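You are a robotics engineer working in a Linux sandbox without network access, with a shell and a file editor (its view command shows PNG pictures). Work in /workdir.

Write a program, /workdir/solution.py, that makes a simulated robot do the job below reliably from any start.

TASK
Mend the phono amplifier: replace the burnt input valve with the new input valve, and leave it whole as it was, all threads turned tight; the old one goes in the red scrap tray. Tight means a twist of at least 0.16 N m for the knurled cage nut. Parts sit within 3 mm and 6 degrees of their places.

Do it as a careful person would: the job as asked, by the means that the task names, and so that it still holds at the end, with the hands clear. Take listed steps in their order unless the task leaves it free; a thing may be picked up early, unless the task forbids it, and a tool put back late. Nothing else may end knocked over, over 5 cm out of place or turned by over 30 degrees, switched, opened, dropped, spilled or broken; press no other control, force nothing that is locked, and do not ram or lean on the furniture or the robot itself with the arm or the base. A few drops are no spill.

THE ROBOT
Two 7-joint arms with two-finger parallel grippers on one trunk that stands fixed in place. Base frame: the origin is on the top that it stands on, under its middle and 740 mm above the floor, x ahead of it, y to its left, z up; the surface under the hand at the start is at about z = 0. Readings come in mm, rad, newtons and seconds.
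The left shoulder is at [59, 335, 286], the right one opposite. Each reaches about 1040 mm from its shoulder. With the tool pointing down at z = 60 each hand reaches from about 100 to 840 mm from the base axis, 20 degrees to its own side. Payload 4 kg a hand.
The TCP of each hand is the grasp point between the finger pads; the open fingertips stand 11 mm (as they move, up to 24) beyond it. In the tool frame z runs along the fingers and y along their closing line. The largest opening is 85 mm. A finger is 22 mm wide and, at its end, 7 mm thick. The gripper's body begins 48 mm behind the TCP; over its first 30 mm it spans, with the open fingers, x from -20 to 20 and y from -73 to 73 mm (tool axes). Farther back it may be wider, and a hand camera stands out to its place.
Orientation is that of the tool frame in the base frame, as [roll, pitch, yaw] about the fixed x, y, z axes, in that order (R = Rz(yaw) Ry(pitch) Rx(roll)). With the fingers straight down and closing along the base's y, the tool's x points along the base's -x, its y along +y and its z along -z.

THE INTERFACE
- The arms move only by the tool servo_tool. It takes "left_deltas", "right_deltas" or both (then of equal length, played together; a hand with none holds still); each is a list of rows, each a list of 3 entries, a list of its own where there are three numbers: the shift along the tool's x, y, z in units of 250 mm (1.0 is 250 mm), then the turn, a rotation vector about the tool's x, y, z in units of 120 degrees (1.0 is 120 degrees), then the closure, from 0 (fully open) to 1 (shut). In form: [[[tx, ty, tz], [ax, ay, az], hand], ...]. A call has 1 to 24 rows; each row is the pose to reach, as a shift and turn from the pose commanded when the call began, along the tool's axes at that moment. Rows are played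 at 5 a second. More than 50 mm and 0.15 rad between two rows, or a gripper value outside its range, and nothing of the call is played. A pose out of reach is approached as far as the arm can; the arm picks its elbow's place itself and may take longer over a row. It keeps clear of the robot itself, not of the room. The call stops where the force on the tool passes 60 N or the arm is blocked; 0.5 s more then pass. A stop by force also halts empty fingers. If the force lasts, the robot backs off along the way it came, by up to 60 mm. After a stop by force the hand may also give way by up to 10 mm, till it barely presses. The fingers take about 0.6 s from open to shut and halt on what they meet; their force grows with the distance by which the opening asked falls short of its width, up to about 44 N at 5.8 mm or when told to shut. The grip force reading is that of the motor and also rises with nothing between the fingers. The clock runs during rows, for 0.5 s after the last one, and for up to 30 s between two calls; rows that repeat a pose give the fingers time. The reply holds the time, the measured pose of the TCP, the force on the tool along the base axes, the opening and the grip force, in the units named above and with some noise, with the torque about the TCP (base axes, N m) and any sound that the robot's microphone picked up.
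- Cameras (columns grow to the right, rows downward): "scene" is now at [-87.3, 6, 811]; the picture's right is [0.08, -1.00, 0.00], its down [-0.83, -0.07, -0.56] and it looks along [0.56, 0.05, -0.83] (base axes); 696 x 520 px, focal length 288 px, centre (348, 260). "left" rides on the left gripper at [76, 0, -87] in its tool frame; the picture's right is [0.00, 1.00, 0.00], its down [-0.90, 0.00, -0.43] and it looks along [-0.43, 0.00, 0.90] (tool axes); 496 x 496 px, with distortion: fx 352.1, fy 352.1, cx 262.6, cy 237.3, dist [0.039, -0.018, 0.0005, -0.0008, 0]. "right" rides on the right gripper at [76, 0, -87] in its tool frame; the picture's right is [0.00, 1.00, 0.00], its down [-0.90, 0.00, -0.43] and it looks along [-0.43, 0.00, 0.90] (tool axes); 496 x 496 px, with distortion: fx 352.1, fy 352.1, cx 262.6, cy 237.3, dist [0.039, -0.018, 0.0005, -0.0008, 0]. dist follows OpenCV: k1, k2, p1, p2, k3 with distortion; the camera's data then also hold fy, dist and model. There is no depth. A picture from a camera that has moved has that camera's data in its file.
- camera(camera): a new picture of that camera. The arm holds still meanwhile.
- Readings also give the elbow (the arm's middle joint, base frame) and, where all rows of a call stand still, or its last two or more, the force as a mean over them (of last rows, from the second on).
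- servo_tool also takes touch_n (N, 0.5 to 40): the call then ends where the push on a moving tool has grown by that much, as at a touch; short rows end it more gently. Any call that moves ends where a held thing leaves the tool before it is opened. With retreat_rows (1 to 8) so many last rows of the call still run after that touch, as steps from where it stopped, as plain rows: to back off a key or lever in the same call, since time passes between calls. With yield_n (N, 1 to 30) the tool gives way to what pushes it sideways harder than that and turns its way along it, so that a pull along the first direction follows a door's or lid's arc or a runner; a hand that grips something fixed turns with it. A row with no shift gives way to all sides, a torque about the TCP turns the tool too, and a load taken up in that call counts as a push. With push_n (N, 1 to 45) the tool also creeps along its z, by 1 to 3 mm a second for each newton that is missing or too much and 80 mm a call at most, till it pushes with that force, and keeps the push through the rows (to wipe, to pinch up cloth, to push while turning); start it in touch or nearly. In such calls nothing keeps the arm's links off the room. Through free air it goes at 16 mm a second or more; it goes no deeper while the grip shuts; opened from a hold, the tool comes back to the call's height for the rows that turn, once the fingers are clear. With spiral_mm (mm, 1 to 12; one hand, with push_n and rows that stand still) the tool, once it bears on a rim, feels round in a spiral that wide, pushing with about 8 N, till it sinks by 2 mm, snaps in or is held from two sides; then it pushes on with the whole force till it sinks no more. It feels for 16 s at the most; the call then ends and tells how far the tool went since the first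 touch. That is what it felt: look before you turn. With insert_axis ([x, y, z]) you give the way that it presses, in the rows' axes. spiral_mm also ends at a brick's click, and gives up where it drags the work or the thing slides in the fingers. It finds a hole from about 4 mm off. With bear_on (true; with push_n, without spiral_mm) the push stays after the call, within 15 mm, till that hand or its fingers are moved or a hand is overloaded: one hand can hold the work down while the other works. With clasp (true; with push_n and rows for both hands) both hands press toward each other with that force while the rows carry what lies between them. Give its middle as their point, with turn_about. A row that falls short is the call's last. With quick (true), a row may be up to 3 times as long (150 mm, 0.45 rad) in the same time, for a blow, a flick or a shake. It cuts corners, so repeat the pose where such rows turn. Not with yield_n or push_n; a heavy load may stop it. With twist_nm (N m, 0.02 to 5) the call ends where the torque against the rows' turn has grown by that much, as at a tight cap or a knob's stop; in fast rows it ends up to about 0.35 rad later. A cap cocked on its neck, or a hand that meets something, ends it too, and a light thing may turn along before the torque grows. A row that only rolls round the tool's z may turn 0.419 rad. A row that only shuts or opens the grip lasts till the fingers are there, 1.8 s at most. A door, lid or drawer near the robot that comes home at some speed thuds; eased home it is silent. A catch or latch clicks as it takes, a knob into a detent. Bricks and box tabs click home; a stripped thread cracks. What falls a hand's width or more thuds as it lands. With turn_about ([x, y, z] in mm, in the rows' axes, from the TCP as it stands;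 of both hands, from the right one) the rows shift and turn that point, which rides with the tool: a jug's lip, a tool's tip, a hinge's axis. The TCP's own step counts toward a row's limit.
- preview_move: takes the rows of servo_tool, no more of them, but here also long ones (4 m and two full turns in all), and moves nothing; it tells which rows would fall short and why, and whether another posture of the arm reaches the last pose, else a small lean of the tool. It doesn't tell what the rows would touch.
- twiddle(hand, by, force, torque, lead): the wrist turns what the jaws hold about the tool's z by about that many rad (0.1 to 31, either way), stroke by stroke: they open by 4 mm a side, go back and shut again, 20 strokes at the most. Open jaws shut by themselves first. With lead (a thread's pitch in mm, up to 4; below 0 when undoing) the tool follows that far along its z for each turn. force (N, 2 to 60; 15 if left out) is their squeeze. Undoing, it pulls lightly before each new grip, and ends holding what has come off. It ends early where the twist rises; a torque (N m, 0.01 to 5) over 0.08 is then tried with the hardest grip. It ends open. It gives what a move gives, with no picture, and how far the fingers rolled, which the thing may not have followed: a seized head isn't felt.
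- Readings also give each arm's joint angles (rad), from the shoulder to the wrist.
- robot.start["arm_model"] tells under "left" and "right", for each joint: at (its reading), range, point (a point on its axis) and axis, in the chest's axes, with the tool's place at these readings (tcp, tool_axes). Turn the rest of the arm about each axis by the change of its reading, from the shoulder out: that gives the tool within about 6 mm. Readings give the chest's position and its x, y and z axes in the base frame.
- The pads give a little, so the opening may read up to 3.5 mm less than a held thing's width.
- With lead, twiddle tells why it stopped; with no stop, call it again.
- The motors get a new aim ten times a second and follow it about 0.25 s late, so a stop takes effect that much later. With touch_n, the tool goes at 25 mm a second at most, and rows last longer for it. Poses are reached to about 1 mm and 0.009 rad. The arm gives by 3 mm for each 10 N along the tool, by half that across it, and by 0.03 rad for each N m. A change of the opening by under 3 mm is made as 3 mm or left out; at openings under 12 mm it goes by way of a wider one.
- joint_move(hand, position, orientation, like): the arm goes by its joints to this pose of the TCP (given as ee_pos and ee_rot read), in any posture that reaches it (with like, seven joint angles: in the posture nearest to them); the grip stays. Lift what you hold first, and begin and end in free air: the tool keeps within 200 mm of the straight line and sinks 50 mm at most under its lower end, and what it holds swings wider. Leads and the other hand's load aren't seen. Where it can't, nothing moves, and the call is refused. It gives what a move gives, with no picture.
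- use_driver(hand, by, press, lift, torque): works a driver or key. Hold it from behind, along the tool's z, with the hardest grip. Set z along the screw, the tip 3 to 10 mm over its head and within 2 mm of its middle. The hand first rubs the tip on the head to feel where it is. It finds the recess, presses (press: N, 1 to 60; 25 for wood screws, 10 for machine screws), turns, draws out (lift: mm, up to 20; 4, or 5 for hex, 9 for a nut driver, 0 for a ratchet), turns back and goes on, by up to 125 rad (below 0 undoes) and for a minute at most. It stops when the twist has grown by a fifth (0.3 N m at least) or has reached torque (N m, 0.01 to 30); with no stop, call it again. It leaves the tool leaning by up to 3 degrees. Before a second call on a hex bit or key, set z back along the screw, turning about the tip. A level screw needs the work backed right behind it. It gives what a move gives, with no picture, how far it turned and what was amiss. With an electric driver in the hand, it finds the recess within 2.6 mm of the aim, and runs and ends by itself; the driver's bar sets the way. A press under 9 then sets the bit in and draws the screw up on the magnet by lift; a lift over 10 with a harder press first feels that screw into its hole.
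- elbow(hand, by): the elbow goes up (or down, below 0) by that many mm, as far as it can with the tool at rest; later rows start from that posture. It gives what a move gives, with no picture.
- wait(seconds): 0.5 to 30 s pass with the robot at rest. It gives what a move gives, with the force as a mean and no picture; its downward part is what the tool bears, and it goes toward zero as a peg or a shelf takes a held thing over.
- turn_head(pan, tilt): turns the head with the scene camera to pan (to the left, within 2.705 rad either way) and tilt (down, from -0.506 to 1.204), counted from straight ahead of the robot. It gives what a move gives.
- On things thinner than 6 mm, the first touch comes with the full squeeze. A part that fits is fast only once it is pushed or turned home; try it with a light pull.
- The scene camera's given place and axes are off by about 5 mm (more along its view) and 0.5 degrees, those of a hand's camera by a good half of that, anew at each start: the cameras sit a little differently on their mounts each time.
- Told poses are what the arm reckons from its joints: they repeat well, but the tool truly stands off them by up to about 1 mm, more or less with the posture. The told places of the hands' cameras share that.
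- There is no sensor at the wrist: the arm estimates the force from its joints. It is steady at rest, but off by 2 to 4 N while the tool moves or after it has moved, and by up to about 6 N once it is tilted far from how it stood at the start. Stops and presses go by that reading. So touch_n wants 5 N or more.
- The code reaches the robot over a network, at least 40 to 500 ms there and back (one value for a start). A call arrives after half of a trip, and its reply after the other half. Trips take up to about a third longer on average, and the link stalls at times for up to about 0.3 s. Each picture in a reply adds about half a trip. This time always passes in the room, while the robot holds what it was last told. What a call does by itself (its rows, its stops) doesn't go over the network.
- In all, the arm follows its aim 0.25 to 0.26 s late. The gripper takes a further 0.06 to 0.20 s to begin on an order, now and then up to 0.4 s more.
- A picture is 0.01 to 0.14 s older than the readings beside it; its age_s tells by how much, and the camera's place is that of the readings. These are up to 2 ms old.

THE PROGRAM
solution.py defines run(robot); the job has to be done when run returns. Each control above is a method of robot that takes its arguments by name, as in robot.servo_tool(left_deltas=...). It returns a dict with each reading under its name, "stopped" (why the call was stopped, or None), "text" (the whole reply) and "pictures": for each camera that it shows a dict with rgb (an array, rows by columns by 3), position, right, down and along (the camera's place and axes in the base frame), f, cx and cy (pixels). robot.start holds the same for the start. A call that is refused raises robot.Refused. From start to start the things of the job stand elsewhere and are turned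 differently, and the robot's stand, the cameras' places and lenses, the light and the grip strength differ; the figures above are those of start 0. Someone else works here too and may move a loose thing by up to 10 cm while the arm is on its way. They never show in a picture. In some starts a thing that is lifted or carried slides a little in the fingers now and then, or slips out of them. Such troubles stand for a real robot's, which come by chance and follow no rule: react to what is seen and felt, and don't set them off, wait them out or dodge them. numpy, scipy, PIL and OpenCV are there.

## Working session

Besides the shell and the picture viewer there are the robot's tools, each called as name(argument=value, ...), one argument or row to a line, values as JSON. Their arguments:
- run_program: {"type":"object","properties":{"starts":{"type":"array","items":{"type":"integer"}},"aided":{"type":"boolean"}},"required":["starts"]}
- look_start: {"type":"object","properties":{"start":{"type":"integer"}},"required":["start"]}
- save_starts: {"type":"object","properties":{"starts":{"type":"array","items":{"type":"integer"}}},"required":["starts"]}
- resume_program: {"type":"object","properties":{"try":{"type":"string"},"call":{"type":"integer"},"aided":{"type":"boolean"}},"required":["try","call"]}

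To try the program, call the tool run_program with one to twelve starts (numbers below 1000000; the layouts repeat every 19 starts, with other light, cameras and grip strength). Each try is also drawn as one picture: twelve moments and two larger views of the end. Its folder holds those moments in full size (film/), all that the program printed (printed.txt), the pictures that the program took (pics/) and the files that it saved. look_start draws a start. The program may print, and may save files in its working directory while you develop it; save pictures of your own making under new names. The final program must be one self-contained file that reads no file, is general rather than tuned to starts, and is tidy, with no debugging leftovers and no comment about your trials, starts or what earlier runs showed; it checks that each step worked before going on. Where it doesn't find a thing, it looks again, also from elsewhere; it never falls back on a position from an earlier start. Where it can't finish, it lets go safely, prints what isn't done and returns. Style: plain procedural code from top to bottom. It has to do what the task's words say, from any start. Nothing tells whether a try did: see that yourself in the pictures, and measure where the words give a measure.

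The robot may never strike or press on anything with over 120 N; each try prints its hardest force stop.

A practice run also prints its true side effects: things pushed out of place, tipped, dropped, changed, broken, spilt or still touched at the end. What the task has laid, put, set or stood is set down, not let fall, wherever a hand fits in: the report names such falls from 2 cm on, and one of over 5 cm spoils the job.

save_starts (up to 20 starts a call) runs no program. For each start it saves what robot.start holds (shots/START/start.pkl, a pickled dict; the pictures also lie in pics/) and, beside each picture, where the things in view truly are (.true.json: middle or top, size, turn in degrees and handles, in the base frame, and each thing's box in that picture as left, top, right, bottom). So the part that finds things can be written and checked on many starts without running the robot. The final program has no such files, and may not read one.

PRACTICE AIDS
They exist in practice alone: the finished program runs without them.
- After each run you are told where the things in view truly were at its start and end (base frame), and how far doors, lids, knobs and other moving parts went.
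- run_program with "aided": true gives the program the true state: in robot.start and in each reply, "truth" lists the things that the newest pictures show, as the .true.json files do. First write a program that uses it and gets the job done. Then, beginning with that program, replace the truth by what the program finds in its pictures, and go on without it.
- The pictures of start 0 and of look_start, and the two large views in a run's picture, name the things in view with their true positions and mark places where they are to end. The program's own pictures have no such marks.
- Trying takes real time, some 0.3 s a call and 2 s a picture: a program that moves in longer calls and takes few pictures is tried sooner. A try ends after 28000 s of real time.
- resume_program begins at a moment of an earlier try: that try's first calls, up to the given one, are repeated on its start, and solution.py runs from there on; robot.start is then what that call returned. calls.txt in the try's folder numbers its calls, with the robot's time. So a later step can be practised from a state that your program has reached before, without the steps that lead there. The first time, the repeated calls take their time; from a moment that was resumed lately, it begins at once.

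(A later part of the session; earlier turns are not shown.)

```bash
cd /workdir/dev; ls -la . ..; wc -l p*.py hooks.py; cat p1_motion.py
```

```text
.:
total 224
drwxr-xr-x 3 agent agent  4096 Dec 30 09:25 .
drwxr-xr-x 8 agent agent  4096 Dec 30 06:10 ..
-rwxr-xr-x 1 agent agent   200 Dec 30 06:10 build.sh
-rw-r--r-- 1 agent agent  4109 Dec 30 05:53 cal.pkl
-rw-r--r-- 1 agent agent   440 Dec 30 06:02 cal0.pkl
-rw-r--r-- 1 agent agent  4109 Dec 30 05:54 cal2.pkl
-rw-r--r-- 1 agent agent  1588 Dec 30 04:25 dbg.py
-rw-r--r-- 1 agent agent  1238 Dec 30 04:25 e1.py
-rw-r--r-- 1 agent agent  1681 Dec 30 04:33 e2.py
-rw-r--r-- 1 agent agent   846 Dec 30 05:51 e3.py
-rw-r--r-- 1 agent agent   274 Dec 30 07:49 ed.py
-rw-r--r-- 1 agent agent  3432 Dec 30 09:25 hooks.py
-rwxr-xr-x 1 agent agent   494 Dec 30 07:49 lg.sh
-rw-r--r-- 1 agent agent  3284 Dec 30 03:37 lib0.py
-rw-r--r-- 1 agent agent   568 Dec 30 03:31 mont.py
-rw-r--r-- 1 agent agent  2882 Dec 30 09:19 off.py
drwxr-xr-x 2 agent agent  4096 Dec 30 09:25 old
-rw-r--r-- 1 agent agent  7862 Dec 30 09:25 p1_motion.py
-rw-r--r-- 1 agent agent 13657 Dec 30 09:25 p2_vision.py
-rw-r--r-- 1 agent agent  6873 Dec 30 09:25 p3_models.py
-rw-r--r-- 1 agent agent 22777 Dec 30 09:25 p4_world.py
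-rw-r--r-- 1 agent agent 15446 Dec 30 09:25 p5_job.py
-rw-r--r-- 1 agent agent  1198 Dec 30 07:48 pic.py
-rw-r--r-- 1 agent agent  2186 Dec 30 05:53 t1.py
-rw-r--r-- 1 agent agent   902 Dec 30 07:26 t10.py
-rw-r--r-- 1 agent agent  1302 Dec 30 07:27 t11.py
-rw-r--r-- 1 agent agent  2220 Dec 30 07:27 t12.py
-rw-r--r-- 1 agent agent   722 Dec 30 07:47 t13.py
-rw-r--r-- 1 agent agent   703 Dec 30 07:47 t14.py
-rw-r--r-- 1 agent agent   771 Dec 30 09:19 t15.py
-rw-r--r-- 1 agent agent  1060 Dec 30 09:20 t16.py
-rw-r--r-- 1 agent agent  1462 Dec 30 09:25 t17.py
-rw-r--r-- 1 agent agent  2328 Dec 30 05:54 t2.py
-rw-r--r-- 1 agent agent   866 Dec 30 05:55 t3.py
-rw-r--r-- 1 agent agent  2361 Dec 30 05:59 t4.py
-rw-r--r-- 1 agent agent  1017 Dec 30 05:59 t5.py
-rw-r--r-- 1 agent agent  2433 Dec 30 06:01 t6.py
-rw-r--r-- 1 agent agent   344 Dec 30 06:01 t7.py
-rw-r--r-- 1 agent agent  3183 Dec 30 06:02 t8.py
-rw-r--r-- 1 agent agent  2121 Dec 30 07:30 t9.py
-rw-r--r-- 1 agent agent   439 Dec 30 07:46 tr.py

..:
total 108
drwxr-xr-x  8 agent agent  4096 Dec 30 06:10 .
drwxr-xr-x 22 root  root   4096 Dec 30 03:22 ..
drwxr-xr-x  2 agent agent  4096 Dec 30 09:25 __pycache__
drwxr-xr-x  3 agent agent  4096 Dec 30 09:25 dev
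drwxr-xr-x  2 agent agent  4096 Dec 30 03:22 pics
drwxr-xr-x 36 agent agent  4096 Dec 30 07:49 runs
drwxr-xr-x 21 agent agent  4096 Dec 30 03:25 shots
-rw-r--r--  1 agent agent 70047 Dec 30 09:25 solution.py
drwxr-xr-x  3 agent agent  4096 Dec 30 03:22 start0
-rw-r--r--  1 agent agent   843 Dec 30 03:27 summ.py
  212 p1_motion.py
  262 p2_vision.py
  125 p3_models.py
  496 p4_world.py
  348 p5_job.py
   20 pic.py
   57 hooks.py
 1520 total
import cv2
import numpy as np
from scipy import ndimage
from scipy.spatial.transform import Rotation

HANDS = ("left", "right")
SHOULDER = {"left": np.array([59.0, 335.0, 286.0]), "right": np.array([59.0, -335.0, 286.0])}
UPPER_ARM, FOREARM, WRIST_TO_TCP = 421.0, 314.0, 309.0
FULL_WIDTH = 85.3
FLIP = np.diag([-1.0, 1.0, -1.0, 1.0])
EYE = np.eye(4)
state = {}


class Trouble(Exception):
    """A step went wrong in a way that a fresh look and another attempt may mend."""


def frame(x=0.0, y=0.0, z=0.0, yaw=0.0, pitch=0.0, roll=0.0):
    (cy, cp, cr), (sy, sp, sr) = np.cos([yaw, pitch, roll]), np.sin([yaw, pitch, roll])
    return np.array([[cy * cp, cy * sp * sr - sy * cr, cy * sp * cr + sy * sr, x],
                     [sy * cp, sy * sp * sr + cy * cr, sy * sp * cr - cy * sr, y],
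                     [-sp, cp * sr, cp * cr, z],
                     [0.0, 0.0, 0.0, 1.0]])


def unframe(T):
    return np.array([*T[:3, 3], np.arctan2(T[1, 0], T[0, 0]), -np.arcsin(np.clip(T[2, 0], -1, 1)),
                     np.arctan2(T[2, 1], T[2, 2])])


def pose_at(place):
    """The tool pose for a place: x, y, z, the heading, and the lean from straight down about the base's x and y."""
    T = frame(*place[:4]) @ FLIP
    T[:3, :3] = cv2.Rodrigues(np.array([place[4], place[5], 0.0]))[0] @ T[:3, :3]
    return T


def place_of(T):
    lean = np.array([T[1, 2], -T[0, 2]]) / np.sinc(np.arccos(np.clip(-T[2, 2], -1, 1)) / np.pi)
    level = cv2.Rodrigues(np.array([*-lean, 0.0]))[0] @ T[:3, :3]
    return np.array([*T[:3, 3], np.arctan2(-level[1, 0], -level[0, 0]), *lean])


def apply(T, points):
    return np.asarray(points, float) @ T[:3, :3].T + T[:3, 3]


def inverse(T):
    return np.linalg.inv(T)


def raised(T, height):
    return frame(z=height) @ T


def at_height(T, z):
    return raised(T, z - T[2, 3])


def wrap(angle):
    return (angle + np.pi) % (2 * np.pi) - np.pi


def gap(A, B):
    """Distance and angle between two poses."""
    cosine = (np.trace(A[:3, :3].T @ B[:3, :3]) - 1) / 2
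    return np.linalg.norm(A[:3, 3] - B[:3, 3]), np.arccos(np.clip(cosine, -1, 1))


def call(control, **arguments):
    reply = getattr(state["robot"], control)(**arguments)
    note_readings(reply)
    return reply


def note_readings(reply):
    state["reading"].update(reply)
    for hand in HANDS:
        if f"{hand}_ee_pos" in reply:
            roll, pitch, yaw = reply[f"{hand}_ee_rot"]
            state["tool"][hand] = frame(*reply[f"{hand}_ee_pos"], yaw, pitch, roll)


def reading(hand, name):
    return state["reading"][f"{hand}_{name}"]


def tool(hand):
    return state["tool"][hand]


def wrist_reach(hand, T):
    return T[:3, 3] - WRIST_TO_TCP * T[:3, 2] - SHOULDER[hand]


def bearing_of(hand, T):
    reach = wrist_reach(hand, T)
    return np.arctan2(reach[1], reach[0])


def posture(hand, T):
    """Shoulder-to-wrist distance and the three wrist angles, with the elbow on top."""
    along, reach, bearing = T[:3, 2], wrist_reach(hand, T), bearing_of(hand, T)
    span = np.linalg.norm(reach)
    bend = np.arccos(np.clip((span ** 2 + FOREARM ** 2 - UPPER_ARM ** 2) / (2 * span * FOREARM), -1, 1))
    slope = np.arcsin(reach[2] / span) - bend
    fore = np.array([np.cos(slope) * np.cos(bearing), np.cos(slope) * np.sin(bearing), np.sin(slope)])
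    hinge = np.array([-np.sin(bearing), np.cos(bearing), 0.0])
    pivot = np.cross(fore, along)
    return (span, np.arctan2(np.cross(hinge, pivot) @ fore, hinge @ pivot), np.arccos(np.clip(fore @ along, -1, 1)),
            np.arctan2(pivot @ T[:3, 0], -pivot @ T[:3, 1]))


def elbow_rise(hand, T):
    """The upper arm's angle over the level, with the elbow on top."""
    reach = wrist_reach(hand, T)
    span = np.linalg.norm(reach)
    return np.arcsin(reach[2] / span) + np.arccos(
        np.clip((span ** 2 + UPPER_ARM ** 2 - FOREARM ** 2) / (2 * span * UPPER_ARM), -1, 1))


def ease(hand, T):
    """How far a pose is from the arm's limits and from the bench: below 0 out of reach, 1 comfortable."""
    span, q5, q6, q7 = posture(hand, T)
    shoulder, reach = SHOULDER[hand][:2], wrist_reach(hand, T)[:2]
    off_trunk = np.linalg.norm(shoulder + reach * np.clip(-shoulder @ reach / (reach @ reach), 0, 1))
    return min(1.0, (span - 265) / 60, (724 - span) / 70, (1.9 - abs(q5)) / 0.5, (1.95 - q6) / 0.3,
               (q6 - 0.15) / 0.2, (2.6 - abs(q7)) / 0.8, (off_trunk - 130) / 60,
               (elbow_rise(hand, T) * np.cos(q7 / 2) - 0.28) / 0.25)


def ceiling(hand, T):
    """The greatest height that the tool reaches straight over this pose."""
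    reach = wrist_reach(hand, T)
    return T[2, 3] - reach[2] + np.sqrt(max(720.0 ** 2 - reach[0] ** 2 - reach[1] ** 2, 0.0))


def wrist_roll(hand):
    """The last joint's angle, counted anticlockwise from above for a tool that points down."""
    model = state["robot"].start["arm_model"][hand]
    return -np.sign(np.dot(model["axis"][6], model["tool_axes"][2])) * reading(hand, "joint angles")[6]


def tip_reach(width):
    """How far the fingertips stand beyond the TCP at an opening."""
    return float(np.interp(width, [0, 20, 30, 40, 54, 60, 85], [24.3, 24.2, 23.5, 22.4, 20.2, 18.9, 11.0]))


def play(hand, steps, widths=None, **options):
    """Plays poses given in the tool's present frame, with the opening asked for each."""
    widths = widths or [state["asked"][hand]] * len(steps)
    rows = [[(D[:3, 3] / 250).tolist(), (Rotation.from_matrix(D[:3, :3]).as_rotvec() / np.radians(120)).tolist(),
             float(np.clip(1 - width / FULL_WIDTH, 0, 1))] for D, width in zip(steps, widths)]
    state["asked"][hand] = widths[-1]
    return call("servo_tool", **{f"{hand}_deltas": rows}, **options)


def set_jaws(hand, width):
    play(hand, [EYE], [width])
    return reading(hand, "width")


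def between(a, b, stride):
    """Evenly spaced places from a to b that are short enough for rows."""
    count = int(max(np.linalg.norm((b - a)[:3]) / stride, (abs(b[3] - a[3]) + np.linalg.norm((b - a)[4:])) / 0.13)) + 1
    return [a + (b - a) * (i + 1) / count for i in range(count)]


def ends_of(hand, goal):
    """The tool's place and the goal's, with the turn taken the way round that the wrist allows."""
    here = tool(hand)
    a, b = place_of(here), place_of(goal)
    expected = posture(hand, goal)[3] - wrist_roll(hand) + wrap(bearing_of(hand, goal) - bearing_of(hand, here))
    if gap(here, goal)[0] < 150 and gap(here, goal)[1] < 0.3:
        expected = 0.0
    b[3] = a[3] + expected + wrap(b[3] - a[3] - expected)
    return a, b


def keep_elbow_up(hand):
    """Raises an elbow that has swung down toward the tall things beside the board."""
    height = reading(hand, "elbow")[2] - SHOULDER[hand][2]
    droop = UPPER_ARM * np.sin(elbow_rise(hand, tool(hand))) - height
    if height < 270 and droop > 25:
        call("elbow", hand=hand, by=float(droop))


def follow(hand, places, **options):
    """Plays a list of places, in shorter calls where the upper arm is low; the reply is that of the last call."""
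    poses = [pose_at(place) for place in places]
    while poses:
        low = [i for i, pose in enumerate(poses[:24]) if elbow_rise(hand, pose) < 0.72 and not options]
        count = min(low[0] + 8, 24) if low else 24
        part, poses = poses[:count], poses[count:]
        reply = play(hand, [inverse(tool(hand)) @ pose for pose in part], **options)
        distance, angle = gap(tool(hand), part[-1])
        if reply["stopped"] or distance > 8 or angle > 0.02:
            break
        if not options and gap(pose_at(places[0]), part[-1])[1] > 0.1:
            keep_elbow_up(hand)
    return reply


def move(hand, goal, stride=40.0, **options):
    return follow(hand, between(*ends_of(hand, goal), stride), **options)


def shift(hand, vector, stride=40.0, **options):
    return move(hand, frame(*vector) @ tool(hand), stride, **options)
```

```bash
cd /workdir/dev; cat p2_vision.py p3_models.py
```

```text
def box(T, x, y, z):
    """A block with these ranges along the axes of T: its middle's pose and its half sizes."""
    ranges = np.array([x, y, z], float)
    return T @ frame(*ranges.mean(axis=1)), np.abs(ranges[:, 1] - ranges[:, 0]) / 2


def placed(T, boxes):
    return [(T @ pose, half) for pose, half in boxes]


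def gripper_boxes(width):
    """The gripper's shape in the tool frame: its body and the two jointed fingers."""
    tip = tip_reach(width)
    swing = np.arccos((width / 2 - 5.0) / 57.1) - 0.853
    elbow = np.array([30.6 + 31.8 * np.cos(swing - 0.13), -83 + 31.8 * np.sin(swing - 0.13)])
    knuckle = np.array([width / 2 + 25.6, tip - 51])
    boxes = [box(EYE, (-20, 20), (-40, 40), (-80, -48)), box(EYE, (-38, 38), (-45, 45), (-160, -78))]
    for side in (EYE, frame(yaw=np.pi)):
        boxes.append(box(side, (-11, 11), (width / 2, width / 2 + 7), (tip - 38, tip)))
        for a, b, thick, wide in (((width / 2 + 4, tip - 8), (width / 2 + 10, tip - 40), 4, 8),
                                  ((width / 2 + 8, tip - 38), knuckle, 8, 14), (knuckle, elbow, 7, 14),
                                  ((width / 2 + 8, tip - 42), (12.7, -77), 8, 20), (elbow, (30, -83), 8, 14)):
            dy, dz = np.subtract(b, a)
            link = side @ frame(0, *a, roll=np.arctan2(dz, dy))
            boxes.append(box(link, (-wide, wide), (-thick, np.hypot(dy, dz) + thick), (-thick, thick)))
    return boxes


def skin(boxes):
    """Points along all the edges of some boxes."""
    points = []
    for pose, half in boxes:
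        ticks = [np.linspace(-1, 1, int(h / max(4.0, half.min() / 2)) + 2) for h in half]
        grid = np.array(np.meshgrid(*ticks)).reshape(3, -1).T
        points.append(apply(pose, grid[(np.abs(grid) == 1).sum(axis=1) >= 2] * half))
    return np.vstack(points)


def clearance(points, boxes):
    """The least distance from the points to the boxes; below 0 inside one."""
    poses, halves = np.array([b[0] for b in boxes]), np.array([b[1] for b in boxes])
    outside = np.abs((points - poses[:, None, :3, 3]) @ poses[:, :3, :3]) - halves[:, None]
    return float((np.linalg.norm(np.maximum(outside, 0), axis=2) + np.minimum(outside.max(axis=2), 0)).min())


def hidden(points, eye, boxes, margin=0.0):
    """Which points lie behind or inside one of the boxes, seen from the eye."""
    covered = np.zeros(len(points), bool)
    for pose, half in boxes:
        start = apply(inverse(pose), eye)
        rays = apply(inverse(pose), points) - start + 1e-9
        near, far = (-half - margin - start) / rays, (half + margin - start) / rays
        enter, leave = np.minimum(near, far).max(axis=1), np.maximum(near, far).min(axis=1)
        covered |= (enter < leave) & (enter < 1) & (leave > 0)
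    return covered


def make_view(camera, picture, width):
    told = np.eye(4)
    told[:3, :3] = Rotation.from_matrix(np.column_stack([picture[k] for k in ("right", "down", "along")])).as_matrix()
    told[:3, 3] = picture["position"]
    rgb = cv2.GaussianBlur(picture["rgb"].astype(np.float32) / 255, (0, 0), 0.7)
    red, green, blue = cv2.split(np.log(rgb + 0.03))
    return {"camera": camera, "told": told, "lab": cv2.cvtColor(rgb, cv2.COLOR_RGB2Lab),
            "tint": cv2.merge([red - blue, red - green, green]),
            "focus": np.array([picture["f"], picture.get("fy", picture["f"])]),
            "centre": np.array([picture["cx"], picture["cy"]]), "dist": picture.get("dist", np.zeros(5)), "load": [],
            "fingers": placed(told @ inverse(CAMERA_MOUNT), gripper_boxes(width)) if camera in HANDS else []}


def camera_pose(view):
    return view["told"] @ state["mount"][view["camera"]]


def to_pixels(view, points):
    """Pixel places of points given in the camera's frame; far outside for those out of its field."""
    x, y = (points[:, :2] / np.maximum(points[:, 2:], 1e-3)).T
    r2 = np.minimum(x * x + y * y, 2.5)
    k1, k2, p1, p2, k3 = view["dist"]
    radial = 1 + r2 * (k1 + r2 * (k2 + r2 * k3))
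    bent = np.column_stack([x * radial + 2 * p1 * x * y + p2 * (r2 + 2 * x * x),
                            y * radial + p1 * (r2 + 2 * y * y) + 2 * p2 * x * y])
    return np.clip(bent * view["focus"] + view["centre"], -3000, 3000)


def visible(view, points, boxes=(), lift=0.0):
    """Which points the picture shows; lift raises them toward the eye, off the faces that they lie on."""
    pose = camera_pose(view)
    eye, pixels = pose[:3, 3], to_pixels(view, apply(inverse(pose), points))
    seen = np.all((pixels > 3) & (pixels < np.array(view["lab"].shape[1::-1]) - 4), axis=1)
    sight = eye - points[seen]
    lifted = points[seen] + lift * sight / np.linalg.norm(sight, axis=1, keepdims=True)
    seen[seen] = ~(hidden(points[seen], eye, view["fingers"], 0.5) | hidden(lifted, eye, [*boxes, *view["load"]], 1.5))
    return seen


def sample(image, pixels):
    return cv2.remap(image, pixels.astype(np.float32), None, cv2.INTER_LINEAR, borderMode=cv2.BORDER_REPLICATE)


def flatten(view, T, half, cell, boxes=()):
    """The picture's tint redrawn on the xy plane of T (columns along x, rows along y), and which cells it shows."""
    x, y = np.meshgrid(*[np.arange(-round(h / cell), round(h / cell) + 1) * cell for h in half])
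    points = apply(T, np.column_stack([x.ravel(), y.ravel(), np.zeros(x.size)]))
    pixels = to_pixels(view, apply(inverse(camera_pose(view)), points))
    return sample(view["tint"], pixels.reshape(*x.shape, 2)), visible(view, points, boxes).reshape(x.shape)


def segment(a, b, spacing=3.0):
    """Edge samples, each a point and the edge's direction."""
    a, b = np.array(a, float), np.array(b, float)
    length = np.linalg.norm(b - a)
    count = max(2, int(length / spacing))
    return np.hstack([a + np.outer((np.arange(count) + 0.5) / count, b - a), np.tile((b - a) / length, (count, 1))])


def rectangle(x, y, z, spacing=3.0):
    corners = [(x[0], y[0], z), (x[1], y[0], z), (x[1], y[1], z), (x[0], y[1], z)]
    return np.vstack([segment(corners[i - 1], corners[i], spacing) for i in range(4)])


def circle(x, y, z, radius, spacing=2.0):
    count = max(12, int(2 * np.pi * radius / spacing))
    angle = np.arange(count) * 2 * np.pi / count
    c, s, zero = np.cos(angle), np.sin(angle), np.zeros(count)
    return np.column_stack([x + radius * c, y + radius * s, z + zero, -s, c, zero])


def rounded(edges, eye, fillet):
    """The part of a top face's rounded border that stands out against what lies behind it."""
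    outward, up = np.cross(edges[:, 3:], [0, 0, 1]), np.array([0, 0, 1])
    sight = np.column_stack([((eye - edges[:, :3]) * outward).sum(axis=1), eye[2] - edges[:, 2]])
    sight /= np.linalg.norm(sight, axis=1, keepdims=True)
    points = edges[:, :3] + fillet * ((sight[:, 1:] - 1) * outward - (sight[:, :1] + 1) * up)
    return np.hstack([points, edges[:, 3:]])[sight[:, 0] < -0.02]


def flanks(x, y, z, radius, eye, spacing=2.0):
    """The two outline edges of an upright cylinder."""
    toward, distance = np.arctan2(eye[1] - y, eye[0] - x), np.hypot(eye[0] - x, eye[1] - y)
    if distance < 1.3 * radius:
        return np.zeros((0, 6))
    angles = toward + np.array([-1, 1]) * np.arccos(radius / distance)
    return np.vstack([segment((x + radius * np.cos(a), y + radius * np.sin(a), z[0]),
                              (x + radius * np.cos(a), y + radius * np.sin(a), z[1]), spacing) for a in angles])


def near_half(z, radius, eye):
    """The side of a ring round the z axis that faces the eye."""
    ring = circle(0, 0, z, radius, 1.5)
    return ring[ring[:, :2] @ eye[:2] > radius ** 2]


def dome(z, radius, eye):
    """The outline of a half ball that stands on the height z."""
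    x, y, height = eye - [0, 0, z]
    distance = np.linalg.norm([x, y, height])
    facing = frame(0, 0, z, np.arctan2(y, x), np.arccos(height / distance))
    ring = circle(0, 0, radius ** 2 / distance, radius * np.sqrt(max(1 - (radius / distance) ** 2, 0)), 1.5)
    ring = np.hstack([apply(facing, ring[:, :3]), ring[:, 3:] @ facing[:3, :3].T])
    return ring[ring[:, 2] > z]


def edge_offsets(view, pixels, normals, reach):
    """How far along its normal each sample finds the clearest edge nearby, and how clear that is."""
    steps = np.arange(-reach - 1.5, reach + 1.6, 0.5)
    line = pixels[:, None] + steps[:, None] * normals[:, None]
    along = (normals[:, ::-1] * [1, -1])[:, None]
    profile = sum(sample(view["lab"], line + k * along) for k in (-1, 0, 1)) / 3
    slope = np.linalg.norm((profile[:, 2:] - profile[:, :-2]) * [1, 1.5, 1.5], axis=2)
    before, here, after = slope[:, :-2], slope[:, 1:-1], slope[:, 2:]
    merit = np.sqrt(here) * ((here >= before) & (here > after)) * np.exp(-0.5 * (steps[2:-2] / reach) ** 2)
    index = np.arange(len(pixels)), merit.argmax(axis=1)
    shift = 0.25 * (before - after)[index] / np.minimum((before - 2 * here + after)[index], -1e-6)
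    strength = here[index] * (merit[index] > 0)
    return steps[2:-2][index[1]] + np.clip(shift, -0.25, 0.25), strength ** 2 / (strength ** 2 + 2.0 ** 2)


def fit(items, spread, reaches=(6, 4, 3, 2, 1.5, 1.5)):
    """Finds the parameters that lay model edges on the pictures' edges.

    Each item is (view, edges, function from the parameters to the model's pose in the camera's frame).
    Returns the parameters and the share of the samples that found their edge."""
    values, spread = np.zeros(len(spread)), np.array(spread, float)
    items = [item for item in items if len(item[1])]
    if not items:
        return values, 0.0
    for reach in reaches:
        rows, offsets, weights = [], [], []
        for view, edges, pose_of in items:
            pixels = to_pixels(view, apply(pose_of(values), edges[:, :3]))
            tangents = to_pixels(view, apply(pose_of(values), edges[:, :3] + 0.1 * edges[:, 3:])) - pixels
            normals = tangents[:, ::-1] * [1, -1] / (np.linalg.norm(tangents, axis=1, keepdims=True) + 1e-9)
            offset, weight = edge_offsets(view, pixels, normals, reach)
            rows.append(np.column_stack([
                ((to_pixels(view, apply(pose_of(values + step), edges[:, :3])) - pixels) * normals).sum(axis=1) * 1000
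                for step in np.diag(spread / 1000)]))
            offsets.append(offset)
            weights.append(weight)
        slopes, offset, weight = np.vstack(rows), np.concatenate(offsets), np.concatenate(weights)
        step = np.zeros(len(spread))
        for _ in range(4):
            trust = weight / (1 + ((offset - slopes @ step) / (0.3 * reach)) ** 2)
            step = np.linalg.solve((slopes.T * trust) @ slopes + np.eye(len(spread)),
                                   (slopes.T * trust) @ offset - values / spread)
        values = values + step * spread
    return values, float(np.mean(weight * (np.abs(offset - slopes @ step) < 1.0)))


def shade(view, tint, colour):
    """How much of a colour each cell shows, from 0 to 1, judged against the board's own tint."""
    warm, red, _ = np.moveaxis(tint - state["board tint"][view["camera"]], -1, 0)
    grey = np.clip(-warm / 0.24, 0, 1)
    green = np.clip((-red - 0.12) / 0.1, 0, 1)
    return {"warm": np.clip(warm, -0.4, 0.4), "red": np.clip((red - 0.3) / 0.3, 0, 1), "green": green,
            "grey": grey * (1 - green)}[colour]


def stencil(patches, yaw, cell):
    """A kernel that adds up the weighted means of patches (weight, x range, y range) turned by yaw."""
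    radius = int(max(np.hypot(np.abs(x).max(), np.abs(y).max()) for _, x, y in patches) / cell) + 2
    gx, gy = np.meshgrid(*[np.arange(-radius, radius + 1, dtype=np.float32) * cell] * 2)
    u, v = gx * np.cos(yaw) + gy * np.sin(yaw), gy * np.cos(yaw) - gx * np.sin(yaw)
    kernel = np.zeros(gx.shape, np.float32)
    for weight, x, y in patches:
        inside = np.clip(np.minimum(u - x[0], x[1] - u) / cell + 0.5, 0, 1) * np.clip(
            np.minimum(v - y[0], y[1] - v) / cell + 0.5, 0, 1)
        kernel += weight * inside / inside.sum()
    return kernel


def border(weight, x, y, gap_width, band):
    """Four patches round a rectangle."""
    a, b = gap_width, gap_width + band
    return [(weight / 4, (x[0] - b, x[0] - a), y), (weight / 4, (x[1] + a, x[1] + b), y),
            (weight / 4, x, (y[0] - b, y[0] - a)), (weight / 4, x, (y[1] + a, y[1] + b))]


def mirrored(patches):
    """Shares each patch's weight among its mirror images in both axes."""
    return [(weight / 4, sorted(sx * np.array(x)), sorted(sy * np.array(y)))
            for weight, x, y in patches for sx in (-1, 1) for sy in (-1, 1)]


def search(views, layers, region, half, cell, yaws, boxes=(), count=1):
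    """The best places (score, pose) for a pattern of layers (height, colour, patches) in a level region."""
    maps = []
    for height, colour, _ in layers:
        total, seen = 0.0, 0.0
        for view in views:
            tint, shown = flatten(view, at_height(region, height), half, cell, boxes)
            total, seen = total + shade(view, tint, colour) * shown, seen + shown
        maps.append((total / np.maximum(seen, 1)).astype(np.float32))
    scores = np.array([sum(cv2.filter2D(image, -1, stencil(layer[2], yaw, cell), borderType=cv2.BORDER_CONSTANT)
                           for image, layer in zip(maps, layers)) for yaw in yaws])
    best, turn = scores.max(axis=0), scores.argmax(axis=0)
    peaks = np.argwhere(best == ndimage.maximum_filter(best, int(40 / cell)))
    peaks = peaks[np.argsort(-best[tuple(peaks.T)])[:count]]
    return [(float(best[i, j]), region @ frame((j - best.shape[1] // 2) * cell, (i - best.shape[0] // 2) * cell,
                                               yaw=yaws[turn[i, j]])) for i, j in peaks]


CAMERA_MOUNT = frame(76.4, 0.0, -87.0, np.pi / 2, 0.0, -0.4444)
BOARD_TOP, BOARD_HALF, TRAY_FLOOR, CHASSIS_TOP = 11.0, (360.0, 160.0), 15.0, 52.0
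PITCH, THREAD, STROKE = 0.8, 38.8, 3.8

# A part's frame lies in the middle of its top face; the amplifier's lies under its middle valve, at z = 0.
SEATS = {"first nut": frame(-88, 0, 140.4), "second nut": frame(88, 0, 140.4), "cage": frame(0, 0, 128.0),
         "bar": frame(0, 0, 125.6), "shield": frame(-50, 0, 116.8), "burnt valve": frame(-50, 0, 107.0),
         "new valve": frame(-50, 0, 107.0)}
HEIGHT = {"nut": 12.2, "cage": 69.0, "bar": 12.6, "shield": 64.0, "valve": 52.0}
WIDTH = {"nut": 23.2, "cage": 54.0, "bar": 26.0, "shield": 29.7, "valve": 20.5}
GRIP_HEIGHT = {"nut": 14.0, "cage": 7.0, "bar": 13.0, "shield": 3.0, "valve": 3.0}
ROUND = ("nut", "shield", "valve")
# Heights over the seat: those from which the part and its seat are looked at, and where it should first bear.
APPROACH = {"nut": (40, 16), "cage": (90, 20), "bar": (45, 20), "shield": (70,), "valve": (55, 14)}
FIRST_TOUCH = {"nut": 3.5, "cage": 0.0, "bar": 0.0, "shield": 8.0, "valve": 6.0}

SHAPES = {
    "nut": [box(EYE, (-12, 12), (-12, 12), (-12, 0))],
    "cage": [box(EYE, (-100, 100), (-27, 27), (-3, 0)), box(EYE, (-80, 80), (-27, 27), (-69, 0))],
    "bar": [box(EYE, (-98, 98), (-11, 11), (-4, 0)), box(EYE, (-30, 30), (-13, 13), (-12.6, 0))],
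    "shield": [box(EYE, (-15, 15), (-15, 15), (-64, 0))],
    "valve": [box(EYE, (-10, 10), (-10, 10), (-52, 0))],
    "block": [box(EYE, (-16, 16), (-16, 16), (11, 20))],
    "tray": [box(EYE, (-65, 65), (-45, 45), (11, 15))]
    + [box(EYE, (-65, 65), (41 * s, 45 * s), (11, 39)) for s in (-1, 1)]
    + [box(EYE, (61 * s, 65 * s), (-45, 45), (11, 39)) for s in (-1, 1)],
    "amp": [box(EYE, (-105, 105), (-47, 103), (11, 52)), box(EYE, (55, 88), (-60, -47), (20, 44)),
            box(EYE, (-11, 61), (-11, 11), (52, 118))]
    + [box(frame(70 * s, 76), (-22, 22), (-22, 22), (52, 93)) for s in (-1, 1)]
    + [box(frame(88 * s), (-6, 6), (-6, 6), (52, 122)) for s in (-1, 1)]
    + [box(frame(88 * s), (-2.5, 2.5), (-2.5, 2.5), (122, 137)) for s in (-1, 1)],
}
# In the board's frame: the ground, sunk by a fingertip's leeway, and the room that is left to the things around it.
SURROUNDINGS = [box(EYE, (-360, 360), (-160, 160), (-40, 3)), box(EYE, (-900, 900), (-900, 900), (-40, -8)),
                box(frame(0, 170, roll=-0.3), (-900, 900), (0, 120), (0, 290)),
                box(EYE, (-900, 900), (255, 900), (0, 275))] + [
    box(frame(yaw=turn) @ frame(385, pitch=0.6), (0, 200), (-170, 170), (0, 160)) for turn in (0, np.pi)]
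TRUNK = [box(EYE, (-60, 60), (-60, 60), (0, 900))] + [
    box(frame(*SHOULDER[hand]), (-90, 90), (-90, 90), (-286, 60)) for hand in HANDS]
CAMERA_AND_WRIST = [box(EYE, (38, 102), (-28, 28), (-130, -72)), box(EYE, (-58, 58), (-58, 58), (-370, -160))]

# Patterns to search for: layers of (height, colour, patches), each patch a weight with its x and y ranges.
PATTERNS = {
    "board": [(BOARD_TOP, "warm", border(1, (-360, 360), (-160, 160), 0, 14)
               + border(-1, (-346, 346), (-146, 146), 0, 14))],
    "tray": [(34, "red", [(1, (-65, 65), (-45, 45))] + border(-1, (-65, 65), (-45, 45), 3, 12))],
    "block": [(18, "grey", border(1, (-9, 9), (-9, 9), 0, 6) + border(-0.7, (-16, 16), (-16, 16), 2, 4)
               + [(-0.3, (-4, 4), (-4, 4))])],
    "amp": [(52, "green", [(1, (-105, 105), (-47, 103))] + border(-1, (-105, 105), (-47, 103), 2, 15)),
            (92, "grey", [(0.25, (-86, -54), (60, 92)), (0.25, (54, 86), (60, 92)), (-0.5, (-35, 35), (60, 92))])],
}
LYING_VALVE = mirrored([(1, (-11, 11), (-6, 6)), (-0.6, (-11, 11), (9, 14)), (-0.5, (12.5, 15), (-8, 8)),
                        (0.6, (16, 24), (-4, 4)), (-0.4, (15, 26), (10, 15)), (-0.1, (29, 35), (-8, 8))])


def kind_of(name):
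    return name.split()[-1]


def outline(kind, eye):
    """The edges by which a thing is measured, in its own frame, as an eye in that frame sees them."""
    if kind == "amp":
        edges = [rounded(rectangle((-104.5, 104.5), (-46.4, 102.6), 51.7), eye, 0.0)]
        edges += [rounded(circle(x, 75.8, 92.6, 21.55), eye, 2.0) for x in (-69.8, 69.8)]
    elif kind == "socket":
        edges = [circle(-50, 0, 61.5, radius, 1.0) for radius in (6.6, 11.8)]
    elif kind == "board":
        edges = [rectangle((-360, 360), (-160, 160), BOARD_TOP, 8.0)]
    elif kind == "tray":
        edges = [rounded(rectangle((-64.5, 64.5), (-44.5, 44.5), 38.5), eye, 0.0)]
    elif kind == "cage":
        edges = [rectangle((-100, 100), (-27, 27), 0)] + [circle(x, 0, 0, 7.9) for x in (-50, 0, 50)]
    elif kind == "bar":
        edges = [segment((32 * s, y, 0), (98 * s, y, 0)) for s in (-1, 1) for y in (-11, 11)]
        edges += [segment((x, -11, 0), (x, 11, 0), 2.0) for x in (-97.9, 97.9)]
        edges += [circle(x, 0, 0, 6.3) for x in (-50, 0, 50)]
    elif kind == "nut":
        edges = [circle(0, 0, 0, 11.9, 1.5), circle(0, 0, 0, 2.6, 1.0)]
    elif kind == "shield":
        edges = [circle(0, 0, 0, 14.3, 1.2), circle(0, 0, 0, 6.8, 1.2), flanks(0, 0, (-62, -4), 14.8, eye, 6.0),
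                 near_half(-64, 14.8, eye)]
    else:
        edges = [dome(-10.25, 10.2, eye), circle(0, 0, -3.7, 6.45, 1.5), near_half(-15, 9.15, eye),
                 near_half(-44.8, 10.15, eye), flanks(0, 0, (-44, -12), 10.2, eye, 4.0)]
    return np.vstack(edges)


def top_pattern(kind, ground):
    """The pattern of a part that stands on that ground."""
    x, y, _ = SHAPES[kind][0][1]
    inset, sunk = (0.3 * x, 0.5 * x * (kind == "valve")) if kind in ROUND else (1.0, 0.0)
    return [(ground + HEIGHT[kind] - sunk, "red" if kind == "bar" else "grey",
             [(1, (inset - x, x - inset), (inset - y, y - inset))] + border(-1, (-x, x), (-y, y), 2, 6))]


def lying_pattern(kind, ground):
    return [(ground + WIDTH[kind] / 2, "grey", LYING_VALVE)]


def upright(kind):
    """A part's frame when it stands, in a level frame on the ground under its middle."""
    return frame(z=HEIGHT[kind])


def laid(kind):
    """A round part's frame when it lies with its foot toward x, in a level frame on the ground under its middle."""
    return frame(-HEIGHT[kind] / 2, 0, WIDTH[kind] / 2, pitch=-np.pi / 2)


def is_lying(pose):
    return pose[2, 2] < 0.5


def top_grips(kind):
    """Tool poses, in the part's frame, that take an upright part from above."""
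    headings = np.arange(24) * np.pi / 12 if kind in ROUND else (0, np.pi)
    return [frame(z=GRIP_HEIGHT[kind], yaw=heading) @ FLIP for heading in headings]


def side_grip(kind, heading, lean):
    """The tool pose, in the part's frame, that takes a lying part by its middle."""
    tips = frame(-9 * np.sin(lean) * np.cos(heading), 0, 2.0 + 11 * abs(np.sin(lean)), heading, lean)
    return inverse(laid(kind)) @ tips @ frame(z=tip_reach(WIDTH[kind])) @ FLIP
```

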